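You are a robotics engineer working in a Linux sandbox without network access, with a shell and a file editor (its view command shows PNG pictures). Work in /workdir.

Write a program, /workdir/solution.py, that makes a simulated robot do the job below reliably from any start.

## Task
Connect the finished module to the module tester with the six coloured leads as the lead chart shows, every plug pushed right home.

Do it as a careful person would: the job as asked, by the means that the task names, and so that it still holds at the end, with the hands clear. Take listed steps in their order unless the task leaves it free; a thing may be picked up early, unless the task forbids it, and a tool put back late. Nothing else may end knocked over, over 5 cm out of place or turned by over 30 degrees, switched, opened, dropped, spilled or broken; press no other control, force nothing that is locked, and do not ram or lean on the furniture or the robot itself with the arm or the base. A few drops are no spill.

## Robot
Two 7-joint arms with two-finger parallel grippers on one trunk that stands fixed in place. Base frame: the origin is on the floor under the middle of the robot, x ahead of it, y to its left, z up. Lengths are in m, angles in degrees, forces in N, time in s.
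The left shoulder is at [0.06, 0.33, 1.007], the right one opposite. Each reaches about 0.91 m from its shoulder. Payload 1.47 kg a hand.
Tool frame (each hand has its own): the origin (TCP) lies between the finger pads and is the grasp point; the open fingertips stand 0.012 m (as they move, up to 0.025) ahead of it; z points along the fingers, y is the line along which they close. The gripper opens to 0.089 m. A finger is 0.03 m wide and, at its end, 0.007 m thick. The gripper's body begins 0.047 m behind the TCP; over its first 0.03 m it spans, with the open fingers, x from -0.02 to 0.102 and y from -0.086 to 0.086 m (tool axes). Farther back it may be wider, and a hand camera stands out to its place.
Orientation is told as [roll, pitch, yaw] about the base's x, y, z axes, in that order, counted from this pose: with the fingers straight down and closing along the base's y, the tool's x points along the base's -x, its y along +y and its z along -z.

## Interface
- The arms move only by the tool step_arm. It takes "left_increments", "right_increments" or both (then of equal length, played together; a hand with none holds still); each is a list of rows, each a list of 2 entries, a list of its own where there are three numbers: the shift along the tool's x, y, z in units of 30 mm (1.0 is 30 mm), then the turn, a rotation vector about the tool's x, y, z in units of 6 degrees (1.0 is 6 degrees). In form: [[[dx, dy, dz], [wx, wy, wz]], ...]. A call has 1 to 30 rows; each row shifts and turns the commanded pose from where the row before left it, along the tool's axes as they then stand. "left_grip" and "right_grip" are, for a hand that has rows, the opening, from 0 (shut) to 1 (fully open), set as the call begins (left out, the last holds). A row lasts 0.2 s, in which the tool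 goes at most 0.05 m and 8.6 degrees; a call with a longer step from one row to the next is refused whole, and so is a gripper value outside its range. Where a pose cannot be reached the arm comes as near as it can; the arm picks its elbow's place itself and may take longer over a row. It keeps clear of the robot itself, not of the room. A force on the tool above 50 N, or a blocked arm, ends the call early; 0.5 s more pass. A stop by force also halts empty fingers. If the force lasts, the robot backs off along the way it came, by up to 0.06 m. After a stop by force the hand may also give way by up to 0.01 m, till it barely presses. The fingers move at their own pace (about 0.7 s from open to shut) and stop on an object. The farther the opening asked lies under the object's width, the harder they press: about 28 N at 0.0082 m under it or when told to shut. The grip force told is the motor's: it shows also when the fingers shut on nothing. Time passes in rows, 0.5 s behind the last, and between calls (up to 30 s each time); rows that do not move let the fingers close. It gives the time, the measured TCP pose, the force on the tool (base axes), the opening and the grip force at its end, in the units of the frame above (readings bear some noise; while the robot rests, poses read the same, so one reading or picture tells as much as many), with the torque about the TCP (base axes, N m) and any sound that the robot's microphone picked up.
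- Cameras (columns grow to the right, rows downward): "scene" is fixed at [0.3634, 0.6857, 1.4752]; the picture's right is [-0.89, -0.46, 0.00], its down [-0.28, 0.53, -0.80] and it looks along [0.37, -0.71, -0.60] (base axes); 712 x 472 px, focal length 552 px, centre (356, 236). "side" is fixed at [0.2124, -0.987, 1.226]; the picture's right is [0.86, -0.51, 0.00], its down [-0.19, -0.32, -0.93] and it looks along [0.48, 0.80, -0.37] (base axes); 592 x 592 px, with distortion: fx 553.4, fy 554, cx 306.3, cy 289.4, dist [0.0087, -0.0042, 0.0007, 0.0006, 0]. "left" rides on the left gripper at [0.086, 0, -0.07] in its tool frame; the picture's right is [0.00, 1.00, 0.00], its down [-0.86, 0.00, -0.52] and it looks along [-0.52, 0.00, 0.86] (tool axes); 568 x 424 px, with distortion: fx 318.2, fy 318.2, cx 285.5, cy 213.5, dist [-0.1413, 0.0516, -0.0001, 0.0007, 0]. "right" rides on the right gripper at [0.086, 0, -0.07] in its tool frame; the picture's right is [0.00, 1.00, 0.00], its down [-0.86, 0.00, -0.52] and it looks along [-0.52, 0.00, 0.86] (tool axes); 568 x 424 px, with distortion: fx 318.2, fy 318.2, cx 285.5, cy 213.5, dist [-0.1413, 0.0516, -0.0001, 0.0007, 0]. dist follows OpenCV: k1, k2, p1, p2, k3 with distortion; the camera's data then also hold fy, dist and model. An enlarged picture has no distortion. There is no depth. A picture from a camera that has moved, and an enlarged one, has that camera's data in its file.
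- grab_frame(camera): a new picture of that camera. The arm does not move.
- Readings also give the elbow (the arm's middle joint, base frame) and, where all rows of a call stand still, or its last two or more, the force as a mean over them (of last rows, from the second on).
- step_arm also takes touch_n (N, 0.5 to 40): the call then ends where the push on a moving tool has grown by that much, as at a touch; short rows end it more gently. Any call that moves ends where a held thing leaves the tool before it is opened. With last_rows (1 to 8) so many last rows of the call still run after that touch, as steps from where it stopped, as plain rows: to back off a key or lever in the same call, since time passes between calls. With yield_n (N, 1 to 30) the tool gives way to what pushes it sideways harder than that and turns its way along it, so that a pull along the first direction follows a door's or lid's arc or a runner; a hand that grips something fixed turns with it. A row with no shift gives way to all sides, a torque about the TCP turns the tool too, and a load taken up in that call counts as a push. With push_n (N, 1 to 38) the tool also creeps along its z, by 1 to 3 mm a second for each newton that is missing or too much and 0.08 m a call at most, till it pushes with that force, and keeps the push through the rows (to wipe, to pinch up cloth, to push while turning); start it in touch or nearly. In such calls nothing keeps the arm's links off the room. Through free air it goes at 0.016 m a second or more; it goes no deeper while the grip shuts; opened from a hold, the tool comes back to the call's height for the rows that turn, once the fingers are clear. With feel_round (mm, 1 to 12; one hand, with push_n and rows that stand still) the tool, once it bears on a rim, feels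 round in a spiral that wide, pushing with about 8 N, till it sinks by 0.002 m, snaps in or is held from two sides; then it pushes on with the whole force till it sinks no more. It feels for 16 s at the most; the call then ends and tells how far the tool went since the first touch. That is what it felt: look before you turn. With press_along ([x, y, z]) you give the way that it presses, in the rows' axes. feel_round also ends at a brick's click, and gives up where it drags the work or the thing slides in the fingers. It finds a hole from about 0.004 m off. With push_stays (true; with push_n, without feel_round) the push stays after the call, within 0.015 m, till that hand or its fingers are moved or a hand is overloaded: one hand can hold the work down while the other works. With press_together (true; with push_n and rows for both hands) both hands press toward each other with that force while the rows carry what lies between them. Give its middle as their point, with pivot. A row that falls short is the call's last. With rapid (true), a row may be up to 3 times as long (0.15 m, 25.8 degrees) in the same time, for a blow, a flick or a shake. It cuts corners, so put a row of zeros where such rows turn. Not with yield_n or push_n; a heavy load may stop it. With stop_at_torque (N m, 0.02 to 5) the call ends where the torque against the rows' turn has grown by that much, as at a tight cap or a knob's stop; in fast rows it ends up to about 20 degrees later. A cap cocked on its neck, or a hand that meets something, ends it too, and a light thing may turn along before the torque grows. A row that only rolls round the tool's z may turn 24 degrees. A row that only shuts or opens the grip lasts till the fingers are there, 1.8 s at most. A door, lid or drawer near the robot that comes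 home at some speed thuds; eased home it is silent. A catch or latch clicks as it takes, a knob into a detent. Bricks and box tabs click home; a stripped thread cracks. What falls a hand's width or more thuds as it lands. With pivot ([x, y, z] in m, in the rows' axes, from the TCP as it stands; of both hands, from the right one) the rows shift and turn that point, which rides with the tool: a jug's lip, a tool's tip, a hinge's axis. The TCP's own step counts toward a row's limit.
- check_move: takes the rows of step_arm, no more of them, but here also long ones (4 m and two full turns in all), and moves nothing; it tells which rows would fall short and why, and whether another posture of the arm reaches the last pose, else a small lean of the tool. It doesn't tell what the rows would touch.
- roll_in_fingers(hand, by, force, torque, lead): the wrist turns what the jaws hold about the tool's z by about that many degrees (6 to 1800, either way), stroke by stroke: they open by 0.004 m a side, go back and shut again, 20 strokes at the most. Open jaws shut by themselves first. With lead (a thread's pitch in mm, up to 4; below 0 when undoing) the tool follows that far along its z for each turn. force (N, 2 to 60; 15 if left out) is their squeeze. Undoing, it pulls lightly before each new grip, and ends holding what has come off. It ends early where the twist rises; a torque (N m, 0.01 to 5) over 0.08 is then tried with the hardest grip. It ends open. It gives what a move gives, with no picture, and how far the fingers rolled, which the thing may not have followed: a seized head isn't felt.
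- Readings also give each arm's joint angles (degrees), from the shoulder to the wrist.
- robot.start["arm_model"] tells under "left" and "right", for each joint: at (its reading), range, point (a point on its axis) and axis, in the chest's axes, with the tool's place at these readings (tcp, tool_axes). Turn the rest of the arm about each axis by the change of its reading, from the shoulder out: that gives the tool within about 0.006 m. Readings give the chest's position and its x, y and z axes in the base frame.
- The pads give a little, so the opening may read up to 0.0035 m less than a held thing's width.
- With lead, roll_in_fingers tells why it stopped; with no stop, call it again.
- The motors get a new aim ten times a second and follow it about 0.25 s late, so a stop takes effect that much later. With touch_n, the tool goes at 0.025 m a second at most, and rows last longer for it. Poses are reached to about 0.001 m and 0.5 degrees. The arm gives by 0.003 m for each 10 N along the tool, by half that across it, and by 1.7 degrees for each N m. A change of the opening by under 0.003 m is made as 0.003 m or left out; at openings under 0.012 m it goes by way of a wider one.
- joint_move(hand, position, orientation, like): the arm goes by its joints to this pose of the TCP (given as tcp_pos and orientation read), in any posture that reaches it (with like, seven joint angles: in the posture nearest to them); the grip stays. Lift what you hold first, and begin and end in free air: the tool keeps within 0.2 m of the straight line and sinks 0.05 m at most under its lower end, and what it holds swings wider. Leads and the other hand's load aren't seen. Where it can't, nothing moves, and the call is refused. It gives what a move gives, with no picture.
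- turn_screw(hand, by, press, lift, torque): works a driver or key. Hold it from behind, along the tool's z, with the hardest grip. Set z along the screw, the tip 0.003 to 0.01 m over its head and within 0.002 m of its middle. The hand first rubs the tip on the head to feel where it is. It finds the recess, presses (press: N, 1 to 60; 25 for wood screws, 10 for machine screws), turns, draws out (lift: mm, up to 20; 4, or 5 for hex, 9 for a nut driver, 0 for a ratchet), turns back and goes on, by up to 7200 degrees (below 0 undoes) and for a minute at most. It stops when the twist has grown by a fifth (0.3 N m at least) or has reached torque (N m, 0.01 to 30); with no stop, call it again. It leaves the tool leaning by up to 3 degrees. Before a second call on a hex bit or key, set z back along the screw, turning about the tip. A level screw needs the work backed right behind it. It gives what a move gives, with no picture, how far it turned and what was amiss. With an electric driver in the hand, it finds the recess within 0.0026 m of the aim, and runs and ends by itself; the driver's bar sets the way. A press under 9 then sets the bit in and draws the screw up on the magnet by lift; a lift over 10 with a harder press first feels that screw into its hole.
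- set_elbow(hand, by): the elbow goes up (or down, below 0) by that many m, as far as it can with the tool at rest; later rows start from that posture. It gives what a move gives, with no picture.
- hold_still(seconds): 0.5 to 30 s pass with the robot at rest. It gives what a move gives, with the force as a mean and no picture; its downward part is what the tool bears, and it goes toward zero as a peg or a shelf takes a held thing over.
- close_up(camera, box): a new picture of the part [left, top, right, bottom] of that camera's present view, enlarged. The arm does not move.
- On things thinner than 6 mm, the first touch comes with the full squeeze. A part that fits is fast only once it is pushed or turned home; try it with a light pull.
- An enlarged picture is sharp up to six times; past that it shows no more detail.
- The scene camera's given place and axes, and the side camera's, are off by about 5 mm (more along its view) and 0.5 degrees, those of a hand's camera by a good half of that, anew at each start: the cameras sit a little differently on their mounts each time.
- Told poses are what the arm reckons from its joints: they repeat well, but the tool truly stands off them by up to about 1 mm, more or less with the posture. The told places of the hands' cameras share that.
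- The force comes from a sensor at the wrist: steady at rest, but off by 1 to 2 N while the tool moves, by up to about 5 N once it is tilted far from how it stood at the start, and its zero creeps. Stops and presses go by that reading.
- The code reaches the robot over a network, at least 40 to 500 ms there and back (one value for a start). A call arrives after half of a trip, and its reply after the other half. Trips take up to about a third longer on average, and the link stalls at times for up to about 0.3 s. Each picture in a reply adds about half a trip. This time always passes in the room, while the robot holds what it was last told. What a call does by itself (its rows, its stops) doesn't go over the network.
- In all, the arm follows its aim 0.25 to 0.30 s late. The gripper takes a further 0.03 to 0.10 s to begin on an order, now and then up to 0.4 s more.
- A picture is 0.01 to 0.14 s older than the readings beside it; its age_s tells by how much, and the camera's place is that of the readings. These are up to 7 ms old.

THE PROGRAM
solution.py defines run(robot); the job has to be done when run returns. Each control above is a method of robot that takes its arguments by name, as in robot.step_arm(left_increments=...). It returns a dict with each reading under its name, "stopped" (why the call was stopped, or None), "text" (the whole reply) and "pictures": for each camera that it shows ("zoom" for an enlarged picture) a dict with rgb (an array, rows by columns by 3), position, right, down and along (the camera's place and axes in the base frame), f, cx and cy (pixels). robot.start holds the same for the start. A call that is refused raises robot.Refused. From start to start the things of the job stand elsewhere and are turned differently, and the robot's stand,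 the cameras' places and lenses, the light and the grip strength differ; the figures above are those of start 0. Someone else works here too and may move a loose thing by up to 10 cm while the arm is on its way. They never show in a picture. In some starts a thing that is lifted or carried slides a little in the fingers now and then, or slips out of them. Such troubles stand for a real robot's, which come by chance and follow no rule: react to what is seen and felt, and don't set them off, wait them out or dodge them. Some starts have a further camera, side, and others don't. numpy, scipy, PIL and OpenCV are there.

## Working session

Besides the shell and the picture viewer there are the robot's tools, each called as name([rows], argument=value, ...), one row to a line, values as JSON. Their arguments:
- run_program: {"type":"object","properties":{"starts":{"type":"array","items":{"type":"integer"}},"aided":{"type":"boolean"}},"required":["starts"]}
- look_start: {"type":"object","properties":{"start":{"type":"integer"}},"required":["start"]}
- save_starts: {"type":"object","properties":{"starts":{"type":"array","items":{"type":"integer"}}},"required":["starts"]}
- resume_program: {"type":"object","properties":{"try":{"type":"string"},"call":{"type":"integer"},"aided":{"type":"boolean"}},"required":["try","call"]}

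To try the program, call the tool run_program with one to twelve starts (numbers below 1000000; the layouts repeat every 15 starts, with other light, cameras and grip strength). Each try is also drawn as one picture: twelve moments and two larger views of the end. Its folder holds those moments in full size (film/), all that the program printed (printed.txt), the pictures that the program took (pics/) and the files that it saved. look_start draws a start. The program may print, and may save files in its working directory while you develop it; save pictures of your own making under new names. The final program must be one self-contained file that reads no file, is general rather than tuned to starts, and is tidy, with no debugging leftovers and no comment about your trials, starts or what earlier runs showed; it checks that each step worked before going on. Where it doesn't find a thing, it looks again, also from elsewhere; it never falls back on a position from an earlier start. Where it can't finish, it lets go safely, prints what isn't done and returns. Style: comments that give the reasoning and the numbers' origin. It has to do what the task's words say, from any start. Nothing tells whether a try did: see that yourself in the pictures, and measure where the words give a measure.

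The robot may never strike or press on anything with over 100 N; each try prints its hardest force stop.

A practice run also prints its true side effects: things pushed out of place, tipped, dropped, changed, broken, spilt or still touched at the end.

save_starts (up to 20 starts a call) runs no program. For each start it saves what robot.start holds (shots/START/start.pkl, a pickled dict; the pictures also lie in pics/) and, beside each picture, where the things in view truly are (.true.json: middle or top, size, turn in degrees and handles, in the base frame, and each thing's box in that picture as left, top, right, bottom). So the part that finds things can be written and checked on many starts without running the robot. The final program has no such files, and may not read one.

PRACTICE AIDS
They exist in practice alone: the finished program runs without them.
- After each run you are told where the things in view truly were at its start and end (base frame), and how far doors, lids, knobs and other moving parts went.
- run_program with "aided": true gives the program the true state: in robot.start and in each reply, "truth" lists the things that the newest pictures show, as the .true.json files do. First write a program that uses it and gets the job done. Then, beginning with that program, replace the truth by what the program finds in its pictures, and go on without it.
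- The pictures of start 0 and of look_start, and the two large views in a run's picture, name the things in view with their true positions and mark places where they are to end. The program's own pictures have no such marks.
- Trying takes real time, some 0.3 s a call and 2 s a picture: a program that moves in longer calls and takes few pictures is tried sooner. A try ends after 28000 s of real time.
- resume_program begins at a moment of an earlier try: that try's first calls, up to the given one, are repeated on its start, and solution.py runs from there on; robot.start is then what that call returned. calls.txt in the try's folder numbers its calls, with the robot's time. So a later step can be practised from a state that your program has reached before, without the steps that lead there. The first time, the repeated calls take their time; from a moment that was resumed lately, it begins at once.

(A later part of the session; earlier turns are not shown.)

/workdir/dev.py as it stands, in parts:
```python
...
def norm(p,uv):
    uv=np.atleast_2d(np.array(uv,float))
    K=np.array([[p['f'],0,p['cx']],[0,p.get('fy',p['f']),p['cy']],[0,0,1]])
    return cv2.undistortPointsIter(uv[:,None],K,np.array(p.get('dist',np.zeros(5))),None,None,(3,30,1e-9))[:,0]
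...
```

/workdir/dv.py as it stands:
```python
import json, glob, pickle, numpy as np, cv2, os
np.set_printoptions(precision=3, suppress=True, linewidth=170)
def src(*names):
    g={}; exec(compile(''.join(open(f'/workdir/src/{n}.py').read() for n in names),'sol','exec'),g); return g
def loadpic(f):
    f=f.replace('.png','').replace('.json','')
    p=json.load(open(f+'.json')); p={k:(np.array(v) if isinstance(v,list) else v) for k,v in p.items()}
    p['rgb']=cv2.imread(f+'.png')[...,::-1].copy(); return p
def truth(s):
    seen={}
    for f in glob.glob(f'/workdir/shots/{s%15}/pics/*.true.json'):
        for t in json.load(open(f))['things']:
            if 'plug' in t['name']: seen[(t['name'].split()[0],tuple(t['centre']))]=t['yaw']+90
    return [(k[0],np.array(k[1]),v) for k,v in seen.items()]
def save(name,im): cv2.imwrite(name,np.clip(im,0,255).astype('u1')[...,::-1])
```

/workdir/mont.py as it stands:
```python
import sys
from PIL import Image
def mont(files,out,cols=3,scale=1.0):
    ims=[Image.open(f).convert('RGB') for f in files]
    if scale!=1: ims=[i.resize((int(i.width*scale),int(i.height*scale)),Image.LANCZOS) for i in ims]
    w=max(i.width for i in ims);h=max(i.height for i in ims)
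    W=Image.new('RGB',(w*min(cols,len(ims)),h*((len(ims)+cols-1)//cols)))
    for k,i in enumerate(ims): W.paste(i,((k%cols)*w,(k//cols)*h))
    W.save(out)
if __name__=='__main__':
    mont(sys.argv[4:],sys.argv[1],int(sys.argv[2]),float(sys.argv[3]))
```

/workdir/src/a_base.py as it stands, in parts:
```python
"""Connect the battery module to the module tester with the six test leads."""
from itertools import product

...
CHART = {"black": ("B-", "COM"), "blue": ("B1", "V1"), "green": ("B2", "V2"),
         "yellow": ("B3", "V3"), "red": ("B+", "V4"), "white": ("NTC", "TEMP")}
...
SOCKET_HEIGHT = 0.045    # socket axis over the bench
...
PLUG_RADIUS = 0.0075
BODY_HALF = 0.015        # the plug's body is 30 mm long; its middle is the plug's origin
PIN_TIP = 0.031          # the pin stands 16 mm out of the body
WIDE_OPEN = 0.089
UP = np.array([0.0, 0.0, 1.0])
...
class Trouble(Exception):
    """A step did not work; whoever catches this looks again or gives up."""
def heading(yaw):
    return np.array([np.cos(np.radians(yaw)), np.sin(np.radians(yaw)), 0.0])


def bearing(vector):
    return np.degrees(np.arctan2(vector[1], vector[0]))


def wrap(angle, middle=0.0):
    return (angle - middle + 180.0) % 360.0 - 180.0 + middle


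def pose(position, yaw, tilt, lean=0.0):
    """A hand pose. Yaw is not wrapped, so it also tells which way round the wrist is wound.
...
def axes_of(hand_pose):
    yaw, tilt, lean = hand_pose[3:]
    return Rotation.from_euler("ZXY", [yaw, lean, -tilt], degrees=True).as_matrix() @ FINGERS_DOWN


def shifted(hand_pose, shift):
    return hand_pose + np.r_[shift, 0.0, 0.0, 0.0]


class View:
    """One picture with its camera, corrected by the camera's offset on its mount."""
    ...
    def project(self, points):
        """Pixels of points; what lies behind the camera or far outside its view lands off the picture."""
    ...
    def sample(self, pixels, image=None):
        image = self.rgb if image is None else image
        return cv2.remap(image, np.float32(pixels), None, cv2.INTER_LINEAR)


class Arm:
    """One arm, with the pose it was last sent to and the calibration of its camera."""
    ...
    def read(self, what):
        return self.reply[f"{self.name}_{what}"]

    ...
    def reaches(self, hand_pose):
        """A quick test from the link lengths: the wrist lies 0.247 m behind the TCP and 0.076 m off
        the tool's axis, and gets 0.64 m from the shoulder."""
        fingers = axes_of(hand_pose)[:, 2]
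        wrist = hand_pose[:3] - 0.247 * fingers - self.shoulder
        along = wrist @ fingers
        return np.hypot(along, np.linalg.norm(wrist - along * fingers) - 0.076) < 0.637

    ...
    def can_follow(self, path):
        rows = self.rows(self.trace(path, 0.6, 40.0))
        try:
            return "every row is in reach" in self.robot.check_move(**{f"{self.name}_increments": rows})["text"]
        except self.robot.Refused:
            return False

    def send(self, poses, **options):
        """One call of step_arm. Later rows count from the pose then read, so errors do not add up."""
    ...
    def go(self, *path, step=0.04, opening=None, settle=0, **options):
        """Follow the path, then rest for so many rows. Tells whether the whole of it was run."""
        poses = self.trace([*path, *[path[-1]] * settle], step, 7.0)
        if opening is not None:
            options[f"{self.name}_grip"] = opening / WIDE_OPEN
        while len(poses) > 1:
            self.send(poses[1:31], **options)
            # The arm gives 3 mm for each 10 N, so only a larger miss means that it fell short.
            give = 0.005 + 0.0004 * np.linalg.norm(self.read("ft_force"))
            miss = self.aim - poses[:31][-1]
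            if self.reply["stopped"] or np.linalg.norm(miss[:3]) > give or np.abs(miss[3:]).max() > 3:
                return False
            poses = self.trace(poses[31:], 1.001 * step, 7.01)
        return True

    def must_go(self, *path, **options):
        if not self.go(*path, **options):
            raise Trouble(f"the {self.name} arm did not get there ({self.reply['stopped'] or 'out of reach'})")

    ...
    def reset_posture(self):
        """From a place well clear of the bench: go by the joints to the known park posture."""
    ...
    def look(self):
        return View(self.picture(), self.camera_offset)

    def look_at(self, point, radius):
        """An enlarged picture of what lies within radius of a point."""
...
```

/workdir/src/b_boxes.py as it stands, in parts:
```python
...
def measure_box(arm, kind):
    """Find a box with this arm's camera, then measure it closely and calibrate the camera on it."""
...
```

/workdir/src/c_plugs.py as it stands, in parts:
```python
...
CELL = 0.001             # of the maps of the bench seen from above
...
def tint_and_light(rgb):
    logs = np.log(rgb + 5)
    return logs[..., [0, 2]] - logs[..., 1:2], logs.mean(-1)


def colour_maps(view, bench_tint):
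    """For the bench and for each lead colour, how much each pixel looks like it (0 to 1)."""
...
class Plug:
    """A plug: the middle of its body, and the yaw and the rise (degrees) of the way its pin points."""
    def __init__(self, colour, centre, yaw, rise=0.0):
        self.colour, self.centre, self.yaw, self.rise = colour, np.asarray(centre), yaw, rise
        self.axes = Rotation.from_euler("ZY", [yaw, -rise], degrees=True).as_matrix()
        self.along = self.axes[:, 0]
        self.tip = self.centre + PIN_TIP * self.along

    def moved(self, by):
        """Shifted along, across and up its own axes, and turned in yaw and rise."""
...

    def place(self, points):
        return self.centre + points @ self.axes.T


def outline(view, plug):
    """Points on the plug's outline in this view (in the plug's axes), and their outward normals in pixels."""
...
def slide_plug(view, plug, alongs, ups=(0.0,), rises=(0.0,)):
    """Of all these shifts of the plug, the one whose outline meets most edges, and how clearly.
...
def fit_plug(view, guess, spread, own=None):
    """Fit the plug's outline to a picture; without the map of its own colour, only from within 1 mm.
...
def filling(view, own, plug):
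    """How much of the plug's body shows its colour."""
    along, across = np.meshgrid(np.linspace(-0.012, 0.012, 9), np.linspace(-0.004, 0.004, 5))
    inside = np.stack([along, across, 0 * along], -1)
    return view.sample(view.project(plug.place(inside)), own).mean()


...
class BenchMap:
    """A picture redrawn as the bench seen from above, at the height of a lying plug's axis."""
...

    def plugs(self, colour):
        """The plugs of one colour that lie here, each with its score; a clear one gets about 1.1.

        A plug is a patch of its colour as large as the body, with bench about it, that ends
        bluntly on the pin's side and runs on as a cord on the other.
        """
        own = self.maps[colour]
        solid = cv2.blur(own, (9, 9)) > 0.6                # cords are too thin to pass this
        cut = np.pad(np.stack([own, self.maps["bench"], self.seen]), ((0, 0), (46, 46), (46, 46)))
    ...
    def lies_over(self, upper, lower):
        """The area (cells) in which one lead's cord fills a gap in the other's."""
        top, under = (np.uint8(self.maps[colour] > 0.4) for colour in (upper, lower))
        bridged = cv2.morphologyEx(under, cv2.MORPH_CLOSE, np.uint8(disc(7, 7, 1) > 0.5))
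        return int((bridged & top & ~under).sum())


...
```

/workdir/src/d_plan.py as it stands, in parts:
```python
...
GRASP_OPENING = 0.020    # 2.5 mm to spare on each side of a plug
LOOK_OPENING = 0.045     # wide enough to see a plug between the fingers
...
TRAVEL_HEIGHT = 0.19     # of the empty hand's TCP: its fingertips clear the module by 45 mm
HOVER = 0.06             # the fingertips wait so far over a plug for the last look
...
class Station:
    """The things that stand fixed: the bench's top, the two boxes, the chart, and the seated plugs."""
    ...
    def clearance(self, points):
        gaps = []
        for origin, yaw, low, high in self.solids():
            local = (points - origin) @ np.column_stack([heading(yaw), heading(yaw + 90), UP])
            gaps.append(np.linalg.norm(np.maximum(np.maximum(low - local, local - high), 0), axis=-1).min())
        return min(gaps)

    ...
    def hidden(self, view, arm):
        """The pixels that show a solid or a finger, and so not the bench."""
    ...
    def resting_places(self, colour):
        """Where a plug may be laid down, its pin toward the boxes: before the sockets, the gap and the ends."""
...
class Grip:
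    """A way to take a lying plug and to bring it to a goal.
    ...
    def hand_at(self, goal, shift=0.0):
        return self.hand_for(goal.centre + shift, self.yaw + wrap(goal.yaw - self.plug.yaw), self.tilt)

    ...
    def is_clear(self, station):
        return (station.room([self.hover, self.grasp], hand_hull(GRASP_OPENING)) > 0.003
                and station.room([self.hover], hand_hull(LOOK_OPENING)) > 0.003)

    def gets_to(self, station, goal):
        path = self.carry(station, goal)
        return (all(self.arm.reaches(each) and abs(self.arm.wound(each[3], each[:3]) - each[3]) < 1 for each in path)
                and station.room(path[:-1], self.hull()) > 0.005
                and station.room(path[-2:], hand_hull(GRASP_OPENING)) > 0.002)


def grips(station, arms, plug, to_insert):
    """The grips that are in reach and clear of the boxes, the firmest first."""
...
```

```bash
cd /workdir; cat > src/e_job.py <<'E'


# ---------------------------------------------------------------- the job

KINDS = ("module", "tester")
SLACK = 0.38             # two plugs of a lead may be so far apart without pulling; the cord is 0.42 m long
SNAG = 8                 # N: well over a dragged lead's pull, well under what unseats a plug
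PUSH = 25                # N: a plug snaps home at about 15


class Job:
    def __init__(self, robot):
        self.arms = [Arm(robot, "left"), Arm(robot, "right")]
        self.station = None
        self.bench_tint = {}                                 # as each arm's camera sees it
        self.loose = {colour: [] for colour in CHART}        # the plugs on the bench, as last seen
        self.doubted = []                                    # what passed for a plug from afar, but not from close by
        self.overlaps = Counter()                            # (upper lead, lower lead) -> evidence

    # ------------------------------------------------------------ getting about

    def rise(self, arm):
        """The pose over the hand from which it can go anywhere: high, and drawn in from the edge of its reach."""
        high = arm.aim.copy()
        high[2] = max(high[2], self.station.top + TRAVEL_HEIGHT)
        while not arm.reaches(high) and np.linalg.norm((high[:3] - arm.shoulder)[:2]) > 0.5:
            high[:3] -= 0.01 * heading(bearing(high[:3] - arm.shoulder))
        return high

    def route(self, arm, target):
        """An empty hand's way to a pose; large turns are made over the bench's front, where the wrist is free."""
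        if np.linalg.norm((target - arm.aim)[:3]) < 0.04 and np.abs(target - arm.aim)[3:].max() < 15:
            return [target]
        start, over = self.rise(arm), target.copy()
        over[2] = max(over[2], self.station.top + TRAVEL_HEIGHT)
        while not arm.reaches(over) and over[0] > self.station.lane:
            over[0] -= 0.01
        if abs(target[3] - start[3]) < 40:
            return [start, over, target]
        front = [np.r_[min(each[0], self.station.lane + 0.05), each[1:]] for each in (start, over)]
        return [start, *front, over, target]

    def park(self, arm):
        if not arm.parked:
            arm.go(*self.route(arm, arm.park_pose))
            arm.reset_posture()

    def give_room(self, arm):
        for other in self.arms:
            if other is not arm:
                self.park(other)

    # ------------------------------------------------------------ looking

    def set_up(self):
        for arm in self.arms:
            arm.reset_posture()
        boxes = []
        for arm, kind in zip(self.arms, KINDS):
            boxes.append(measure_box(arm, kind))
            # Most of what lies right before a box is bare bench.
            back, across = np.meshgrid(np.arange(0.02, 0.12, 0.004), np.arange(-0.1, 0.1, 0.004))
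            box = boxes[-1]
            arm.must_go(pose(box.middle - 0.12 * box.inward + 0.16 * UP, box.yaw, 0), settle=1)
            view = arm.look()
            patch = box.middle - back[..., None] * box.inward + across[..., None] * box.left - SOCKET_HEIGHT * UP
            self.bench_tint[arm] = np.median(tint_and_light(view.sample(view.project(patch)))[0], axis=(0, 1))
            arm.must_go(arm.park_pose)
            arm.reset_posture()
        self.station = Station(*boxes)

    def bench_map(self, arm, view, middle, half_size):
        maps = colour_maps(view, self.bench_tint[arm])
        middle = np.array([*middle[:2], self.station.top + PLUG_RADIUS])
        return BenchMap(view, maps, self.station.hidden(view, arm), middle, half_size), maps

    def survey(self, place, colours, turn=10):
        """Look down on a part of the bench, and note the loose plugs of these colours there."""
        arm = self.arms[int(place[1] < self.station.gap[1])]
        self.give_room(arm)
        yaw = bearing(place - arm.shoulder) + turn * arm.side
        target = pose([*(place - 0.08 * heading(yaw))[:2], self.station.top + 0.24], yaw, 8)
        while not arm.reaches(target):
            target[:3] -= 0.01 * heading(bearing(target[:3] - arm.shoulder))
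        arm.must_go(*self.route(arm, target), opening=WIDE_OPEN, settle=1)
        view = arm.look()
        bench, maps = self.bench_map(arm, view, place, 0.2)
        for colour in colours:
            seen = [p for p in self.loose[colour] if not bench.shows(p)]
            for score, rough in bench.plugs(colour):
                plug, quality = fit_plug(view, rough, (0.006, 0.004, 0.0005, 12, 2), maps[colour])
                plug.trust = score + quality / 2 - 0.4 * any(plug.is_near(p, 0.015) for p in self.doubted)
                log('  seen', colour, plug.centre, round(plug.yaw), round(score, 2), round(quality, 2))
                if plug.trust > 1.1 and bench.shows(plug) and self.station.clearance(plug.centre) > 0.004:
                    seen = [p for p in seen if not plug.is_near(p, 0.014)] + [plug]
            self.loose[colour] = sorted(seen, key=lambda p: -p.trust)[:len(self.open_ends(colour))]
        return bench

    def places_to_search(self):
        """Views that between them cover the bench before and beside the boxes."""
        module, tester = self.station.boxes.values()
        return [box.middle + inward * box.inward + side * across * box.left
                for box, side in ((module, 1), (tester, -1))
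                for inward, across in ((-0.09, -0.03), (-0.03, 0.24), (0.17, 0.24))]

    def find(self, colour, near=None):
        """The lead's loose plugs; if some are missing, look where they should be, then all over, from two sides."""
        places = self.places_to_search()
        if near is not None:
            places = [near] + sorted(places, key=lambda place: np.linalg.norm(place - near))
        for turn, place in product((10, 60), places):
            if len(self.loose[colour]) == len(self.open_ends(colour)):
                break
            self.survey(place, [colour], turn)
        return self.loose[colour]

    def look_closely(self, grip):
        """From the hover: the plug as it lies now, or None."""
        arm, expected = grip.arm, grip.plug
        view = arm.look_at(expected.centre, 0.06)
        bench, maps = self.bench_map(arm, view, expected.centre, 0.06)
        guesses = [p for _, p in bench.plugs(expected.colour) if p.is_near(expected, 0.03)] or [expected]
        # A shiny pin and a cord can look alike, so try both ways round.
        fits = [fit_plug(view, Plug(p.colour, p.centre, p.yaw + turn), (0.005, 0.004, 0.001, 10, 3), maps[p.colour])
                for p in guesses for turn in (0, 180)]
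        plug, quality = max(fits, key=lambda fit: fit[1])
        log('  hover', [round(f[1], 2) for f in fits], 'moved', (plug.centre - expected.centre) @ expected.axes * 1000, round(wrap(plug.yaw - expected.yaw)), 'rise', round(plug.rise, 1), 'fill', round(filling(view, maps[plug.colour], plug), 2))
        draw(view, plug, 'hover')
        return plug if quality > 0.5 and filling(view, maps[plug.colour], plug) > 0.5 else None

    def gap_at(self, arm, home):
        """How far a plug stands out from home, seen from above the sockets; None if it is not there."""
        view = arm.look_at(home.centre, 0.04)
        plug, clearness = slide_plug(view, home, np.arange(-0.018, 0.003, 0.00025))
        plug, quality = fit_plug(view, plug, (0.001, 0.001, 0.0003, 1.5, 1.5))
        gap = (home.centre - plug.centre) @ home.along
        log('  seat', home.colour, 'gap', round(gap * 1000, 2), 'clear', round(clearness, 2), 'q', round(quality, 2))
        draw(view, plug, 'seat')
        return gap if quality > 0.45 else None

    # ------------------------------------------------------------ handling

    def pick_up(self, grip, goal):
        """Go over the plug, look again, and take it. Gives the grip as it was made."""
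        arm, colour = grip.arm, grip.plug.colour
        arm.must_go(*self.route(arm, grip.hover), opening=LOOK_OPENING, settle=2)
        plug = self.look_closely(grip)
        self.loose[colour].remove(grip.plug)
        if plug is None or not plug.is_near(grip.plug, 0.015):
            # If one plug has moved, the other may have too.
            self.loose[colour] = []
            self.doubted += [grip.plug] * (plug is None)
            raise Trouble(f"the {colour} plug is not where it was seen")
        plug.trust = 2.0
        turned = abs(wrap(plug.yaw - grip.plug.yaw)) > 25
        options = (Grip(arm, plug, grip.backward, grip.tilt, grip.lean + more * np.sign(grip.lean), grip.to_insert)
                   for more in (0, 1.5, 3))
        grip = next((g for g in options if g.is_clear(self.station)), None)
        if turned or grip is None or abs(grip.yaw - arm.aim[3]) > 30:
            self.loose[colour].append(plug)
            raise Trouble(f"the {colour} plug needs another grip")
        arm.must_go(grip.hover, opening=GRASP_OPENING)
        arm.must_go(shifted(grip.grasp, -0.02 * grip.down), settle=1)
        arm.go(shifted(grip.grasp, -0.004 * grip.down), step=0.005, touch_n=3) and self.touch_down(grip)
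        short = (grip.grasp - arm.aim)[:3] @ grip.down
        log('  down: short', round(short * 1000, 1), arm.read('ft_force'), arm.reply['stopped'])
        width = arm.grip(0.0)
        log('  width', width, arm.read('ft_force'))
        # The pads give a little; a cord caught with the plug would add 4 mm.
        if not 0.0125 < width < 0.0162:
            arm.grip(GRASP_OPENING + 0.004)
            arm.go(grip.hover)
            self.loose[colour].append(plug)
            raise Trouble(f"the {colour} plug was not gripped cleanly")
        grip.held = (plug.centre - arm.aim[:3]) @ axes_of(arm.aim)
        return grip

    def touch_down(self, grip):
        arm = grip.arm
        arm.go(shifted(grip.grasp, 0.002 * grip.down), step=0.001, touch_n=2)
        log('  touch', round((grip.grasp - arm.aim)[:3] @ grip.down * 1000, 1), arm.read('ft_force'), arm.reply['stopped'])
        arm.go(shifted(arm.aim, -0.0005 * grip.down))

    def carry(self, grip, *path, **options):
        arm = grip.arm
        if not arm.go(*path, touch_n=SNAG, **options):
            raise Trouble(f"the {grip.plug.colour} plug did not get there ({arm.reply['stopped'] or 'out of reach'})")
        if arm.read("width") < 0.011:
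            raise Trouble(f"the {grip.plug.colour} plug slipped out of the fingers")

    def lay_down(self, grip, goal):
        """Lower the held plug onto the bench, let go and draw the hand up."""
        arm = grip.arm
        down = grip.hand_at(goal)
        arm.go(shifted(down, 0.008 * UP), touch_n=SNAG)
        arm.go(shifted(down, -0.001 * UP), step=0.002, touch_n=2)
        log('  laid', round((arm.aim - down)[2] * 1000, 1), arm.read('ft_force'), arm.reply['stopped'])
        arm.grip(GRASP_OPENING + 0.004)
        arm.go(shifted(arm.aim, HOVER * UP))
        goal.trust = 2.0
        self.loose[goal.colour].append(goal)

    def check_hold(self, grip, home):
        """Measure how the plug now sits in the fingers, and correct the grip by it."""
        arm = grip.arm
        axes = axes_of(arm.aim)
        expected = Plug(home.colour, arm.aim[:3] + axes @ grip.held, arm.aim[3], arm.aim[4] - grip.tilt)
        view = arm.look_at(expected.centre, 0.04)
        plug, clearness = slide_plug(view, expected, np.arange(-0.008, 0.008, 0.0003), rises=(-8, -4, 0, 4, 8))
        plug, quality = fit_plug(view, plug, (0.002, 0.0007, 0.001, 0.7, 3))
        slid = (plug.centre - expected.centre) @ expected.axes
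        log('  in hand', slid * 1000, 'rise', round(plug.rise - expected.rise, 1), 'yaw', round(plug.yaw - expected.yaw, 1), 'clear', round(clearness, 2), 'q', round(quality, 2), arm.read('width'))
        draw(view, plug, 'hand')
        if quality < 0.4 or slid[0] < -0.0035:
            raise Trouble(f"the {home.colour} plug sits badly in the fingers")
        grip.held = (plug.centre - arm.aim[:3]) @ axes
        grip.tilt -= plug.rise - expected.rise

    def push_home(self, grip, home):
        """Feel the pin into its hole and push until it goes no further. Tells whether it snapped."""
        arm = grip.arm
        pin = PIN_TIP - BODY_HALF
        self.carry(grip, grip.hand_at(home, -(pin + 0.012) * home.along))
        self.carry(grip, grip.hand_at(home, -(pin + 0.002) * home.along), step=0.004, settle=2)
        if DEBUG: draw(arm.look_at(home.centre, 0.04), Plug(home.colour, arm.aim[:3] + axes_of(arm.aim) @ grip.held, home.yaw), 'ready')
        before = arm.aim
        arm.send([arm.aim] * 3, push_n=PUSH, feel_round=4, press_along=(home.along @ axes_of(arm.aim)).tolist())
        short = (grip.hand_at(home) - arm.aim)[:3] @ home.axes
        log('  pushed: short', short * 1000, arm.read('ft_force'), arm.reply['stopped'], '|', extra(arm.reply))
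        return "snap" in arm.reply["text"], short[0]

    def plug_in(self, grip, kind):
        arm, colour = grip.arm, grip.plug.colour
        home = self.station.home(colour, kind)
        self.carry(grip, *grip.carry(self.station, home)[:-2], settle=2)
        self.check_hold(grip, home)
        snapped, short = self.push_home(grip, home)
        if not snapped and short > 0.004:
            arm.go(shifted(arm.aim, -0.03 * home.along), step=0.01)
            raise Trouble(f"the {colour} plug did not go into the {kind}")
        self.release_seated(arm, home)
        self.station.seated.add((colour, kind))
        gap = self.gap_at(arm, home)

    def release_seated(self, arm, home):
        """Take the push off, open, and draw the fingers back and up without touching the plug."""
        push = -np.dot(arm.read("ft_force"), home.along)
        arm.go(shifted(arm.aim, -0.0003 * max(push - 2, 0) * home.along))
        log('  eased', arm.read('ft_force'))
        arm.grip(GRASP_OPENING + 0.002)
        back = shifted(arm.aim, -0.003 * home.along)
        arm.must_go(back, shifted(back, 0.03 * UP), step=0.015)
        arm.must_go(pose(home.centre + 0.115 * UP, arm.aim[3], 8), opening=LOOK_OPENING, settle=1)

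    def let_go(self, grip):
        """After a mishap: lay down what the hand may still hold, in the lane, and get clear."""
        arm = grip.arm
        centre = arm.aim[:3] + axes_of(arm.aim) @ grip.held
        if self.station.clearance(centre * [1, 1, 0] + self.station.top * UP) < 0.06 and centre[0] < self.station.lane + 0.12:
            centre[0] = self.station.lane
        centre[0] = max(centre[0], self.station.lane)
        goal = Plug(grip.plug.colour, [*centre[:2], self.station.top + PLUG_RADIUS], grip.plug.yaw + arm.aim[3] - grip.yaw)
        if arm.read("width") > 0.011:
            arm.go(grip.hand_at(goal, (centre[2] - goal.centre[2]) * UP), touch_n=2 * SNAG)
            self.lay_down(grip, goal)
        self.loose[goal.colour] = []
        self.last_seen[goal.colour] = goal.centre

    def move(self, plug, goals, kind=None):
        """Bring a plug to the first of the goals that an arm can manage: into a socket, if kind is given.

        Tells whether there was such a goal.
        """
        found = grips(self.station, self.arms, plug, kind is not None)
        ways = ((grip, goal) for goal in goals for grip in found if grip.gets_to(self.station, goal))
        for grip, goal in islice(ways, 12):
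            arm = grip.arm
            self.give_room(arm)
            if arm.can_follow([*self.route(arm, grip.hover), grip.grasp, *grip.carry(self.station, goal)]):
                break
            log('  cannot', arm.name, grip.backward, grip.tilt, grip.lean, round(grip.yaw))
        else:
            return False
        log(f"{arm.reply['clock']:.0f}s", plug.colour, plug.centre[:2], round(plug.yaw), '->', kind or goal.centre[:2], arm.name, 'back' if grip.backward else 'fwd', grip.tilt, grip.lean)
        self.last_seen[plug.colour] = plug.centre
        grip = self.pick_up(grip, goal)
        try:
            if kind:
                self.plug_in(grip, kind)
            else:
                self.carry(grip, *grip.carry(self.station, goal)[:-1])
                self.lay_down(grip, goal)
        except Trouble:
            self.let_go(grip)
            raise
        for other in self.loose[plug.colour]:
            pull = other.centre - goal.centre
            if np.linalg.norm(pull) > SLACK:     # it has been dragged along
                self.last_seen[plug.colour] = goal.centre + pull * SLACK / np.linalg.norm(pull)
                self.loose[plug.colour].remove(other)
        return True

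    # ------------------------------------------------------------ what to do next

    def open_ends(self, colour):
        return [kind for kind in KINDS if (colour, kind) not in self.station.seated]

    def ends(self, colour):
        """Which loose plug goes to which box: the left one to the module, so that the cord gets no loop."""
        plugs, kinds = list(self.find(colour, self.last_seen.get(colour))), self.open_ends(colour)
        if len(plugs) < len(kinds):
            raise Trouble(f"a plug of the {colour} lead was not found")
        if len(plugs) == 2:
            a, b = plugs
            side_by_side = a.is_near(b, 0.1) and a.along @ b.along > 0.7
            plugs.sort(key=lambda p: -p.centre @ (a.axes[:, 1] if side_by_side else heading(90)))
        return dict(zip(kinds, plugs))

    def free_places(self, plug, wanted):
        """Resting places clear of all loose plugs, the nearest to the wanted y first."""
        others = [p for plugs in self.loose.values() for p in plugs if p is not plug]
        places = [place for place in self.station.resting_places(plug.colour)
                  if all(np.linalg.norm(place.centre - p.centre) > 0.045 for p in others)
                  and (not place.is_near(plug, 0.025) or place.along @ plug.along < 0.95)]
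        return sorted(places, key=lambda place: round(abs(place.centre[1] - wanted) / 0.015))

    def clear_the_way(self, colour):
        """Move other leads' plugs out from where this lead's cord will lie. Tells whether it moved one."""
        left, right = (self.station.home(colour, kind).centre for kind in KINDS)
        for other in CHART:
            if other == colour or not any(right[1] - 0.045 < p.centre[1] < left[1] + 0.045 and p.centre[0] < left[0]
                                          for p in self.loose[other]):
                continue
            ends = self.ends(other)
            side = np.sign(np.mean([p.centre[1] for p in ends.values()]) - (left[1] + right[1]) / 2)
            edge = left[1] + 0.07 if side > 0 else right[1] - 0.07
            # The end that belongs on that side goes first, and farthest.
            for kind, plug in sorted(ends.items(), key=lambda end: side * KINDS.index(end[0])):
                wanted = side * max(side * self.station.home(other, kind).centre[1], side * edge)
                places = [place for place in self.free_places(plug, wanted) if side * (place.centre[1] - edge) > 0]
                if side * (wanted - plug.centre[1]) > 0.025 and self.move(plug, places):
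                    return True
        return False

    def advance(self, colour):
        """Make one move toward connecting a lead."""
        ends = self.ends(colour)
        homes = {kind: self.station.home(colour, kind) for kind in ends}

        def may_go_in(kind):
            """The other plug must lie on its own side of this socket, and within the cord's reach."""
            side = 1 if kind == "tester" else -1
            return all(side * (p.centre[1] - homes[kind].centre[1]) > 0.035 and p.is_near(homes[kind], SLACK)
                       for other, p in ends.items() if other != kind)

        # The plug nearer the robot goes first, else the other's cord would be laid across it.
        for kind in sorted(filter(may_go_in, ends), key=lambda kind: ends[kind].centre[0]):
            plug, home = ends[kind], homes[kind]
            handy = (place for place in self.free_places(plug, home.centre[1])
                     if any(grip.gets_to(self.station, home) for grip in grips(self.station, self.arms, place, True)))
            if self.move(plug, [home], kind) or self.move(plug, handy):
                return
        # The lead lies off to one side: bring the end with the longer way to the middle first.
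        for kind in sorted(ends, key=lambda kind: -abs(ends[kind].centre[1] - homes[kind].centre[1])):
            if self.move(ends[kind], self.free_places(ends[kind], self.station.gap[1])):
                return
        raise Trouble(f"no plug of the {colour} lead can be taken")

    def connect(self, colour):
        for _ in range(14):
            if not self.open_ends(colour):
                return
            try:
                self.clear_the_way(colour) or self.advance(colour)
            except Trouble as trouble:
                print(f"Trying again: {trouble}.")

    def order(self):
        """The leads before the boxes first, from the middle outward; of two that cross, the upper one first."""
        def distance(colour):
            return np.mean([abs(p.centre[1] - self.station.gap[1]) for p in self.loose[colour]] or [1.0])

        waiting = sorted(CHART, key=distance)
        # The lead with the shortest span ends up inside the other cords' arcs, so it must precede them.
        order = [min(CHART, key=lambda c: np.linalg.norm(np.subtract(*[self.station.home(c, k).centre for k in KINDS])))]
        waiting.remove(order[0])
        order.append(waiting.pop(0))
        while waiting:
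            free = [c for c in waiting if all(self.overlaps[o, c] <= self.overlaps[c, o] + 3 for o in waiting)]
            order.append((free or waiting)[0])
            waiting.remove(order[-1])
        return order

    def work(self):
        self.set_up()
        self.last_seen = {}
        for place in self.places_to_search():
            bench = self.survey(place, CHART)
            self.overlaps.update({pair: bench.lies_over(*pair) for pair in permutations(CHART, 2)})
        log({k: v for k, v in self.overlaps.items() if v > 2}, self.order())
        for colour in self.order()[:LEADS]:
            self.connect(colour)
        for arm in self.arms:
            self.park(arm)


def run(robot):
    job = Job(robot)
    job.work()
    print("seated:", len(job.station.seated), job.arms[0].reply["clock"])
E
cat > src/z_debug.py <<'E'


DEBUG = True
LEADS = 2
import os, time
np.set_printoptions(precision=3, suppress=True, linewidth=200)
_n = [0]
def log(*a):
    with open('log.txt', 'a') as f: print(*a, file=f)
def extra(reply):
    return ' / '.join(l for l in reply['text'].splitlines() if not l.startswith(('left_', 'right_', 'clock', 'chest')))[:400]
def draw(view, plug, name):
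    im = view.rgb.astype('u1').copy()
    for u in view.project(plug.place(outline(view, plug)[0])):
        cv2.circle(im, tuple(int(round(c)) for c in u), 1, (255, 0, 255), -1)
    _n[0] += 1
    cv2.imwrite(f'd{_n[0]:03d}_{name}_{plug.colour}.jpg', im[..., ::-1])
    log(f'    [d{_n[0]:03d}]')
E
python - <<'E'
s=open('src/a_base.py').read()
s=s.replace('from itertools import product','from collections import Counter\nfrom itertools import islice, permutations, product')
open('src/a_base.py','w').write(s)
s=open('src/c_plugs.py').read()
s=s.replace('''    def place(self, points):''','''    def is_near(self, other, distance):
        return np.linalg.norm(self.centre - other.centre) < distance

    def place(self, points):''')
s=s.replace('''        self.tip = self.centre + PIN_TIP * self.along
''','''        self.tip = self.centre + PIN_TIP * self.along
        self.trust = 2.0         # lower for what was only seen from afar
''')
s=s.replace('''    def plugs(self, colour):''','''    def shows(self, plug):
        """Whether the whole of the plug's place, and the start of its cord, is in view."""
        cells = np.round((plug.centre + np.outer((-0.035, 0, 0.02), plug.along) - self.points[0, 0])[:, :2] / CELL)
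        return bool(np.all((0 <= cells) & (cells < len(self.seen))) and self.seen[tuple(np.int32(cells.T))].min() > 0.5)

    def plugs(self, colour):''')
open('src/c_plugs.py','w').write(s)
s=open('src/e_job.py').read()
s=s.replace("        plug.trust = 2.0\n","").replace("        goal.trust = 2.0\n","").replace("        self.last_seen = {}\n","")
s=s.replace("        self.doubted = []  ","        self.last_seen = {}                                  # colour -> where to look first for a lost plug\n        self.doubted = []  ")
open('src/e_job.py','w').write(s)
E
cat > mk.sh <<'E'
cat src/a_base.py src/b_boxes.py src/c_plugs.py src/d_plan.py src/e_job.py src/z_debug.py > solution.py; python -m pyflakes solution.py 2>/dev/null; python -c "import solution"
E
sh mk.sh
```

```text
(no output)
```

run_program(starts=[1,4])

```text
start 1: the program ran to its end; ended at 240 s after 140 calls; force stops 0; side effects: none; picture: runs/008_start1/film.png
truly, at the start (base frame, m): black test lead middle [0.544, 0.189, 0.743]; black test plug middle [0.628, 0.092, 0.747], turned -151.0 degrees; black test plug middle [0.579, 0.066, 0.747], turned -151.0 degrees; blue test lead middle [0.639, 0.469, 0.743]; blue test plug middle [0.768, 0.469, 0.747], turned -103.0 degrees; blue test plug middle [0.755, 0.415, 0.747], turned -103.0 degrees; green test lead middle [0.712, -0.387, 0.743]; green test plug middle [0.827, -0.331, 0.747], turned -77.0 degrees; green test plug middle [0.84, -0.385, 0.747], turned -78.0 degrees; yellow test lead middle [0.683, 0.317, 0.743]; yellow test plug middle [0.805, 0.357, 0.747], turned -85.0 degrees; yellow test plug middle [0.81, 0.301, 0.747], turned -85.0 degrees; red test lead middle [0.635, -0.47, 0.743]; red test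 plug middle [0.752, -0.42, 0.747], turned -81.0 degrees; red test plug middle [0.763, -0.468, 0.747], turned -77.0 degrees; white test lead middle [0.575, -0.212, 0.743]
truly, at the end (base frame, m): black test lead middle [0.592, 0.046, 0.768]; black test plug middle [0.695, 0.2, 0.785], turned -87.0 degrees; black test plug middle [0.671, -0.112, 0.785], turned -93.0 degrees; blue test lead middle [0.639, 0.469, 0.743]; blue test plug middle [0.768, 0.469, 0.747], turned -103.0 degrees; blue test plug middle [0.755, 0.415, 0.747], turned -103.0 degrees; green test lead middle [0.712, -0.387, 0.743]; green test plug middle [0.827, -0.331, 0.747], turned -77.0 degrees; green test plug middle [0.84, -0.385, 0.747], turned -78.0 degrees; yellow test lead middle [0.683, 0.317, 0.743]; yellow test plug middle [0.805, 0.357, 0.747], turned -85.0 degrees; yellow test plug middle [0.81, 0.301, 0.747], turned -85.0 degrees; red test lead middle [0.635, -0.47, 0.743]; red test plug middle [0.752, -0.42, 0.747], turned -81.0 degrees; red test plug middle [0.763, -0.468, 0.747], turned -77.0 degrees; white test lead middle [0.567, -0.016, 0.761]
Trying again: the white plug is not where it was seen.
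Trying again: the black plug needs another grip.
seated: 4 239.8

start 4: the program ran to its end; ended at 354 s after 188 calls; force stops 0; side effects: none; picture: runs/008_start4/film.png
truly, at the start (base frame, m): black test lead middle [0.609, 0.154, 0.743]; black test plug middle [0.639, 0.029, 0.747], turned -179.0 degrees; black test plug middle [0.583, 0.028, 0.747], turned -179.0 degrees; blue test lead middle [0.597, 0.326, 0.743]; blue test plug middle [0.689, 0.416, 0.747], turned -58.0 degrees; blue test plug middle [0.718, 0.369, 0.747], turned -58.0 degrees; green test lead middle [0.697, -0.378, 0.743]; green test plug middle [0.819, -0.338, 0.747], turned -84.0 degrees; green test plug middle [0.824, -0.393, 0.747], turned -84.0 degrees; yellow test lead middle [0.68, 0.325, 0.747]; yellow test plug middle [0.803, 0.359, 0.747], turned -89.0 degrees; yellow test plug middle [0.804, 0.304, 0.747], turned -89.0 degrees; red test lead middle [0.723, -0.455, 0.743]; red test plug middle [0.851, -0.446, 0.747], turned -99.0 degrees; red test plug middle [0.842, -0.501, 0.747], turned -99.0 degrees; white test lead middle [0.604, -0.248, 0.743]
truly, at the end (base frame, m): black test lead middle [0.566, 0.057, 0.766]; black test plug middle [0.655, 0.206, 0.785], turned -88.0 degrees; black test plug middle [0.661, -0.092, 0.785], turned -100.0 degrees; blue test lead middle [0.597, 0.327, 0.743]; blue test plug middle [0.689, 0.416, 0.747], turned -58.0 degrees; blue test plug middle [0.718, 0.369, 0.748], turned -58.0 degrees; green test lead middle [0.697, -0.378, 0.743]; green test plug middle [0.819, -0.338, 0.747], turned -84.0 degrees; green test plug middle [0.824, -0.393, 0.747], turned -84.0 degrees; yellow test lead middle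 [0.68, 0.326, 0.747]; yellow test plug middle [0.803, 0.359, 0.748], turned -89.0 degrees; yellow test plug middle [0.804, 0.304, 0.748], turned -89.0 degrees; red test lead middle [0.723, -0.455, 0.743]; red test plug middle [0.851, -0.446, 0.747], turned -99.0 degrees; red test plug middle [0.842, -0.501, 0.747], turned -99.0 degrees; white test lead middle [0.542, -0.013, 0.757]
Trying again: the black plug is not where it was seen.
Trying again: the white plug is not where it was seen.
Trying again: the black plug is not where it was seen.
Trying again: the black plug is not where it was seen.
seated: 4 354.0
```

```bash
cd /workdir; grep -v '^  seen' runs/008_start4/log.txt | tr -d '\n' | sed 's/    \[d/ [d/g; s/\([0-9]*s [a-z]* \[\)/\n\1/g' | cut -c1-1100; echo; python mont.py v/m.png 7 0.45 runs/008_start4/d*.jpg
```

```text
{('black', 'blue'): 17, ('black', 'white'): 3, ('blue', 'black'): 1841, ('yellow', 'black'): 62, ('yellow', 'blue'): 39, ('white', 'black'): 241, ('white', 'blue'): 12} ['white', 'black', 'green', 'yellow', 'blue', 'red']
57s black [0.639 0.035] -99 -> [0.611 0.205] left back -20 -26  hover [np.float64(0.65), np.float64(0.27)] moved [ 3.247 -1.619  0.773] 8 rise -0.3 fill 0.53 [d001]  touch -1.3 [-1.6, -0.7, 1.1] stopped in row 7 (left hand): the force on the tool changed by as much as was asked; the commanded pose now lies on the row's line, as far along as the tool got  down: short -1.4 [-1.0, -0.4, 0.3] None  width 0.014 [-0.4, -0.7, 1.5]  laid 1.6 [-0.8, -1.0, 0.7] stopped in row 5 (left hand): the force on the tool changed by as much as was asked; the commanded pose now lies on the row's line, as far along as the tool got
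72s black [0.582 0.031] -91 -> [0.613 0.091] right fwd 0 0  hover [np.float64(0.1), np.float64(0.04)] moved [-3.031  1.122  0.041] 3 rise 0.2 fill 0.0 [d002]
114s white [ 0.56  -0.131] 97 -> module left fwd 4 0  hover [np.float64(0.82), np.float64(0.73)] moved [0.475 2.691 0.293] 1 rise -0.9 fill 1.0 [d003]  touch 0.5 [-0.7, -0.3, 0.5] stopped in row 6 (left hand): the force on the tool changed by as much as was asked; the commanded pose now lies on the row's line, as far along as the tool got  down: short 0.5 [-0.5, -0.2, 0.3] None  width 0.0148 [-0.6, 0.1, 0.2]  in hand [ 0.245  0.464 -0.543] rise -7.5 yaw 0.3 clear 0.18 q 0.6 0.0148 [d004] [d005]  pushed: short [-4.954  1.03  -0.816] [-2.0, 0.3, 0.1] stopped in row 3 (left hand): it sank and bears again, or is held from two sides; the commanded pose is now the measured one | left joints allow a turn about the tool's z of: [50.0, -340.0] / the left tool went since the first touch: [0.0186, 0.0009, 0.0027] / heard: snap / stopped in row 3 (left hand): it sank and bears again, or is held from two sides; the commanded pose is now the measured one  eased [-1.7, 0.1, -0.2]  seat white gap -1.9 clear 0.28 q 0.56 [d006]
162s white [ 0.616 -0.123] 97 -> [ 0.624 -0.047] left fwd 0 -12  hover [np.float64(0.77), np.float64(0.64)] moved [ 13.347 -11.691   0.141] -97 rise -4.2 fill 1.0 [d007]
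178s white [ 0.628 -0.108] -2 -> tester right fwd 10 0  hover [np.float64(0.9), np.float64(0.73)] moved [-1.094 -0.164 -0.086] -1 rise 1.0 fill 1.0 [d008]  touch 0.9 [0.4, 0.0, 0.9] stopped in row 6 (right hand): the force on the tool changed by as much as was asked; the commanded pose now lies on the row's line, as far along as the tool got  down: short 0.9 [0.5, 0.0, 0.9] None  width 0.0148 [-0.1, 0.1, 0.7]  in hand [ 0.937  0.295 -0.641] rise 0.2 yaw 0.7 clear 0.29 q 0.67 0.0148 [d009] [d010]  pushed: short [-2.838  0.049  0.419] [-0.3, -0.2, -0.7] stopped in row 3 (right hand): it sank and bears again, or is held from two sides; the commanded pose is now the measured one | right joints allow a turn about the tool's z of: [340.0, -50.0] / the right tool went since the first touch: [0.0116, -0.0014, 0.0003] / heard: snap / stopped in row 3 (right hand): it sank and bears again, or is held from two sides; the commanded pose is now the measured one  eased [-0.2, -0.3, -0.7]  seat white gap -2.51 clear 0.34 q 0.63 [d011]
218s black [0.576 0.084] -88 -> tester right fwd 10 0  hover [np.float64(0.94), np.float64(0.73)] moved [ 1.597  1.644 -0.518] -2 rise 0.8 fill 0.93 [d012]  touch 0.9 [-0.3, -0.3, 0.8] stopped in row 7 (right hand): the force on the tool changed by as much as was asked; the commanded pose now lies on the row's line, as far along as the tool got  down: short 0.9 [-0.2, -0.3, 0.5] None  width 0.0148 [-0.4, -0.3, 0.3]  in hand [-1.067  0.89   0.035] rise 0.8 yaw -0.4 clear 0.36 q 0.91 0.0148 [d013] [d014]  pushed: short [-2.608 -0.869 -0.327] [-0.8, 0.1, -0.3] stopped in row 3 (right hand): it sank and bears again, or is held from two sides; the commanded pose is now the measured one | right joints allow a turn about the tool's z of: [350.0, -60.0] / the right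 tool went since the first touch: [0.0117, -0.0017, 0.0006] / heard: snap / stopped in row 3 (right hand): it sank and bears again, or is held from two sides; the commanded pose is now the measured one  eased [-0.6, 0.0, 0.2]  seat black gap -0.22 clear 0.47 q 0.75 [d015]
228s black [0.621 0.163] 4 -> module left fwd 10 0  hover [np.float64(0.0), np.float64(0.0)] moved [ 0.207 -0.067  0.005] 0 rise 0.0 fill 0.0 [d016]
279s black [0.618 0.12 ] 91 -> [0.611 0.205] left fwd 10 -12  hover [np.float64(0.79), np.float64(0.61)] moved [-1.402 -0.847  0.383] -1 rise 0.1 fill 0.64 [d017]  touch -0.5 [-0.7, -0.6, 0.6] stopped in row 6 (left hand): the force on the tool changed by as much as was asked; the commanded pose now lies on the row's line, as far along as the tool got  down: short -0.5 [-1.0, -0.5, 0.5] None  width 0.0148 [-0.9, -0.6, 0.2]  laid 0.4 [-0.7, -0.5, 0.3] stopped in row 5 (left hand): the force on the tool changed by as much as was asked; the commanded pose now lies on the row's line, as far along as the tool got
310s black [0.611 0.205] 1 -> module left fwd 10 0  hover [np.float64(0.82), np.float64(0.32)] moved [ -7.894 -14.29    0.246] 70 rise -1.9 fill 0.51 [d018]
314s black [0.603 0.19 ] 71 -> module left fwd 10 0  hover [np.float64(0.77), np.float64(0.32)] moved [ 2.828  0.037 -0.965] 0 rise -2.1 fill 0.53 [d019]  touch 1.3 [-0.9, -0.2, 0.9] stopped in row 6 (left hand): the force on the tool changed by as much as was asked; the commanded pose now lies on the row's line, as far along as the tool got  down: short 1.3 [-0.8, -0.5, 0.6] None  width 0.0148 [-0.8, -0.6, 0.5]  in hand [-1.129  0.18   0.333] rise 0.3 yaw 0.2 clear 0.44 q 0.91 0.0148 [d020] [d021]  pushed: short [-2.555  0.719 -0.539] [-0.7, -0.5, -0.9] stopped in row 3 (left hand): it sank and bears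 again, or is held from two sides; the commanded pose is now the measured one | left joints allow a turn about the tool's z of: [40.0, -360.0] / the left tool went since the first touch: [0.0109, 0.0, 0.0007] / heard: snap / stopped in row 3 (left hand): it sank and bears again, or is held from two sides; the commanded pose is now the measured one  eased [-1.0, -0.4, -0.5]  seat black gap -0.58 clear 0.45 q 0.82 [d022]
```

View /workdir/v/m.png

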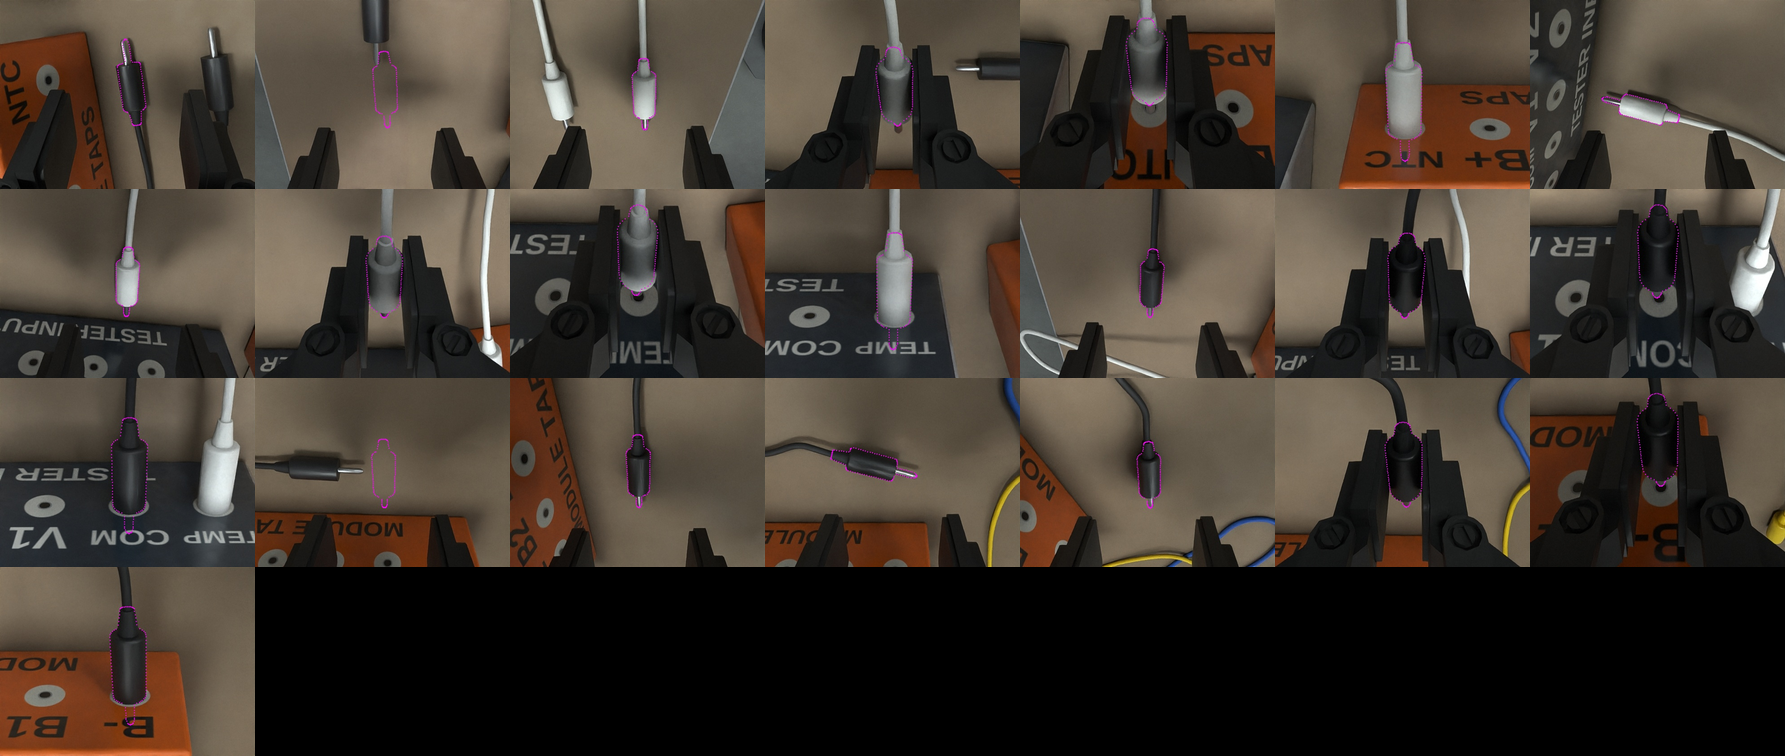

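```bash
cd /workdir; sed -n '/^228s/,/^279s/p' runs/008_start4/log.txt | cut -c1-100; sed -n '/^72s/,/^114s/p' runs/008_start4/log.txt | cut -c1-100; cat > t8.py <<'E'
from dv import *
globals().update(src('a_base','b_boxes','c_plugs'))
d='runs/008_start4/pics/'
fs=sorted(glob.glob(d+'*left.png')); print([os.path.basename(f)[:3] for f in fs]); zs=sorted(glob.glob(d+'*zoom.png'))
v=View(loadpic(fs[6]),np.zeros(6)); x,y=np.meshgrid(np.arange(.55,.64,.004),v.at[1]+np.arange(-.1,.1,.004)); bt=np.median(tint_and_light(v.sample(v.project(np.stack([x,y,x*0+.74],-1))))[0].reshape(-1,2),0)
rows=[]
for f in (fs[-4],zs[0],zs[18]):
    v=View(loadpic(f),np.zeros(6)); m=colour_maps(v,bt); t=tint_and_light(cv2.GaussianBlur(v.rgb,(0,0),1.5))[0]-bt
    ims=[v.rgb*1.5,np.dstack([m['black'],m['bench'],m['white']])*255,np.dstack([128+t[...,0]*400,128+0*t[...,0],128+t[...,1]*400])]
    rows.append(np.hstack([cv2.resize(i,(568,424)) for i in ims]))
save('v/m.png',cv2.resize(np.vstack(rows),None,fx=.8,fy=.8))
E
python t8.py
```

```text
228s black [0.621 0.163] 4 -> module left fwd 10 0
  hover [np.float64(0.0), np.float64(0.0)] moved [ 0.207 -0.067  0.005] 0 rise 0.0 fill 0.0
    [d016]
  seen black [0.618 0.12  0.747] 91 1.0 0.93
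279s black [0.618 0.12 ] 91 -> [0.611 0.205] left fwd 10 -12
72s black [0.582 0.031] -91 -> [0.613 0.091] right fwd 0 0
  hover [np.float64(0.1), np.float64(0.04)] moved [-3.031  1.122  0.041] 3 rise 0.2 fill 0.0
    [d002]
114s white [ 0.56  -0.131] 97 -> module left fwd 4 0
['000', '005', '007', '009', '012', '014', '017', '039', '041', '044', '145', '177', '198']
```

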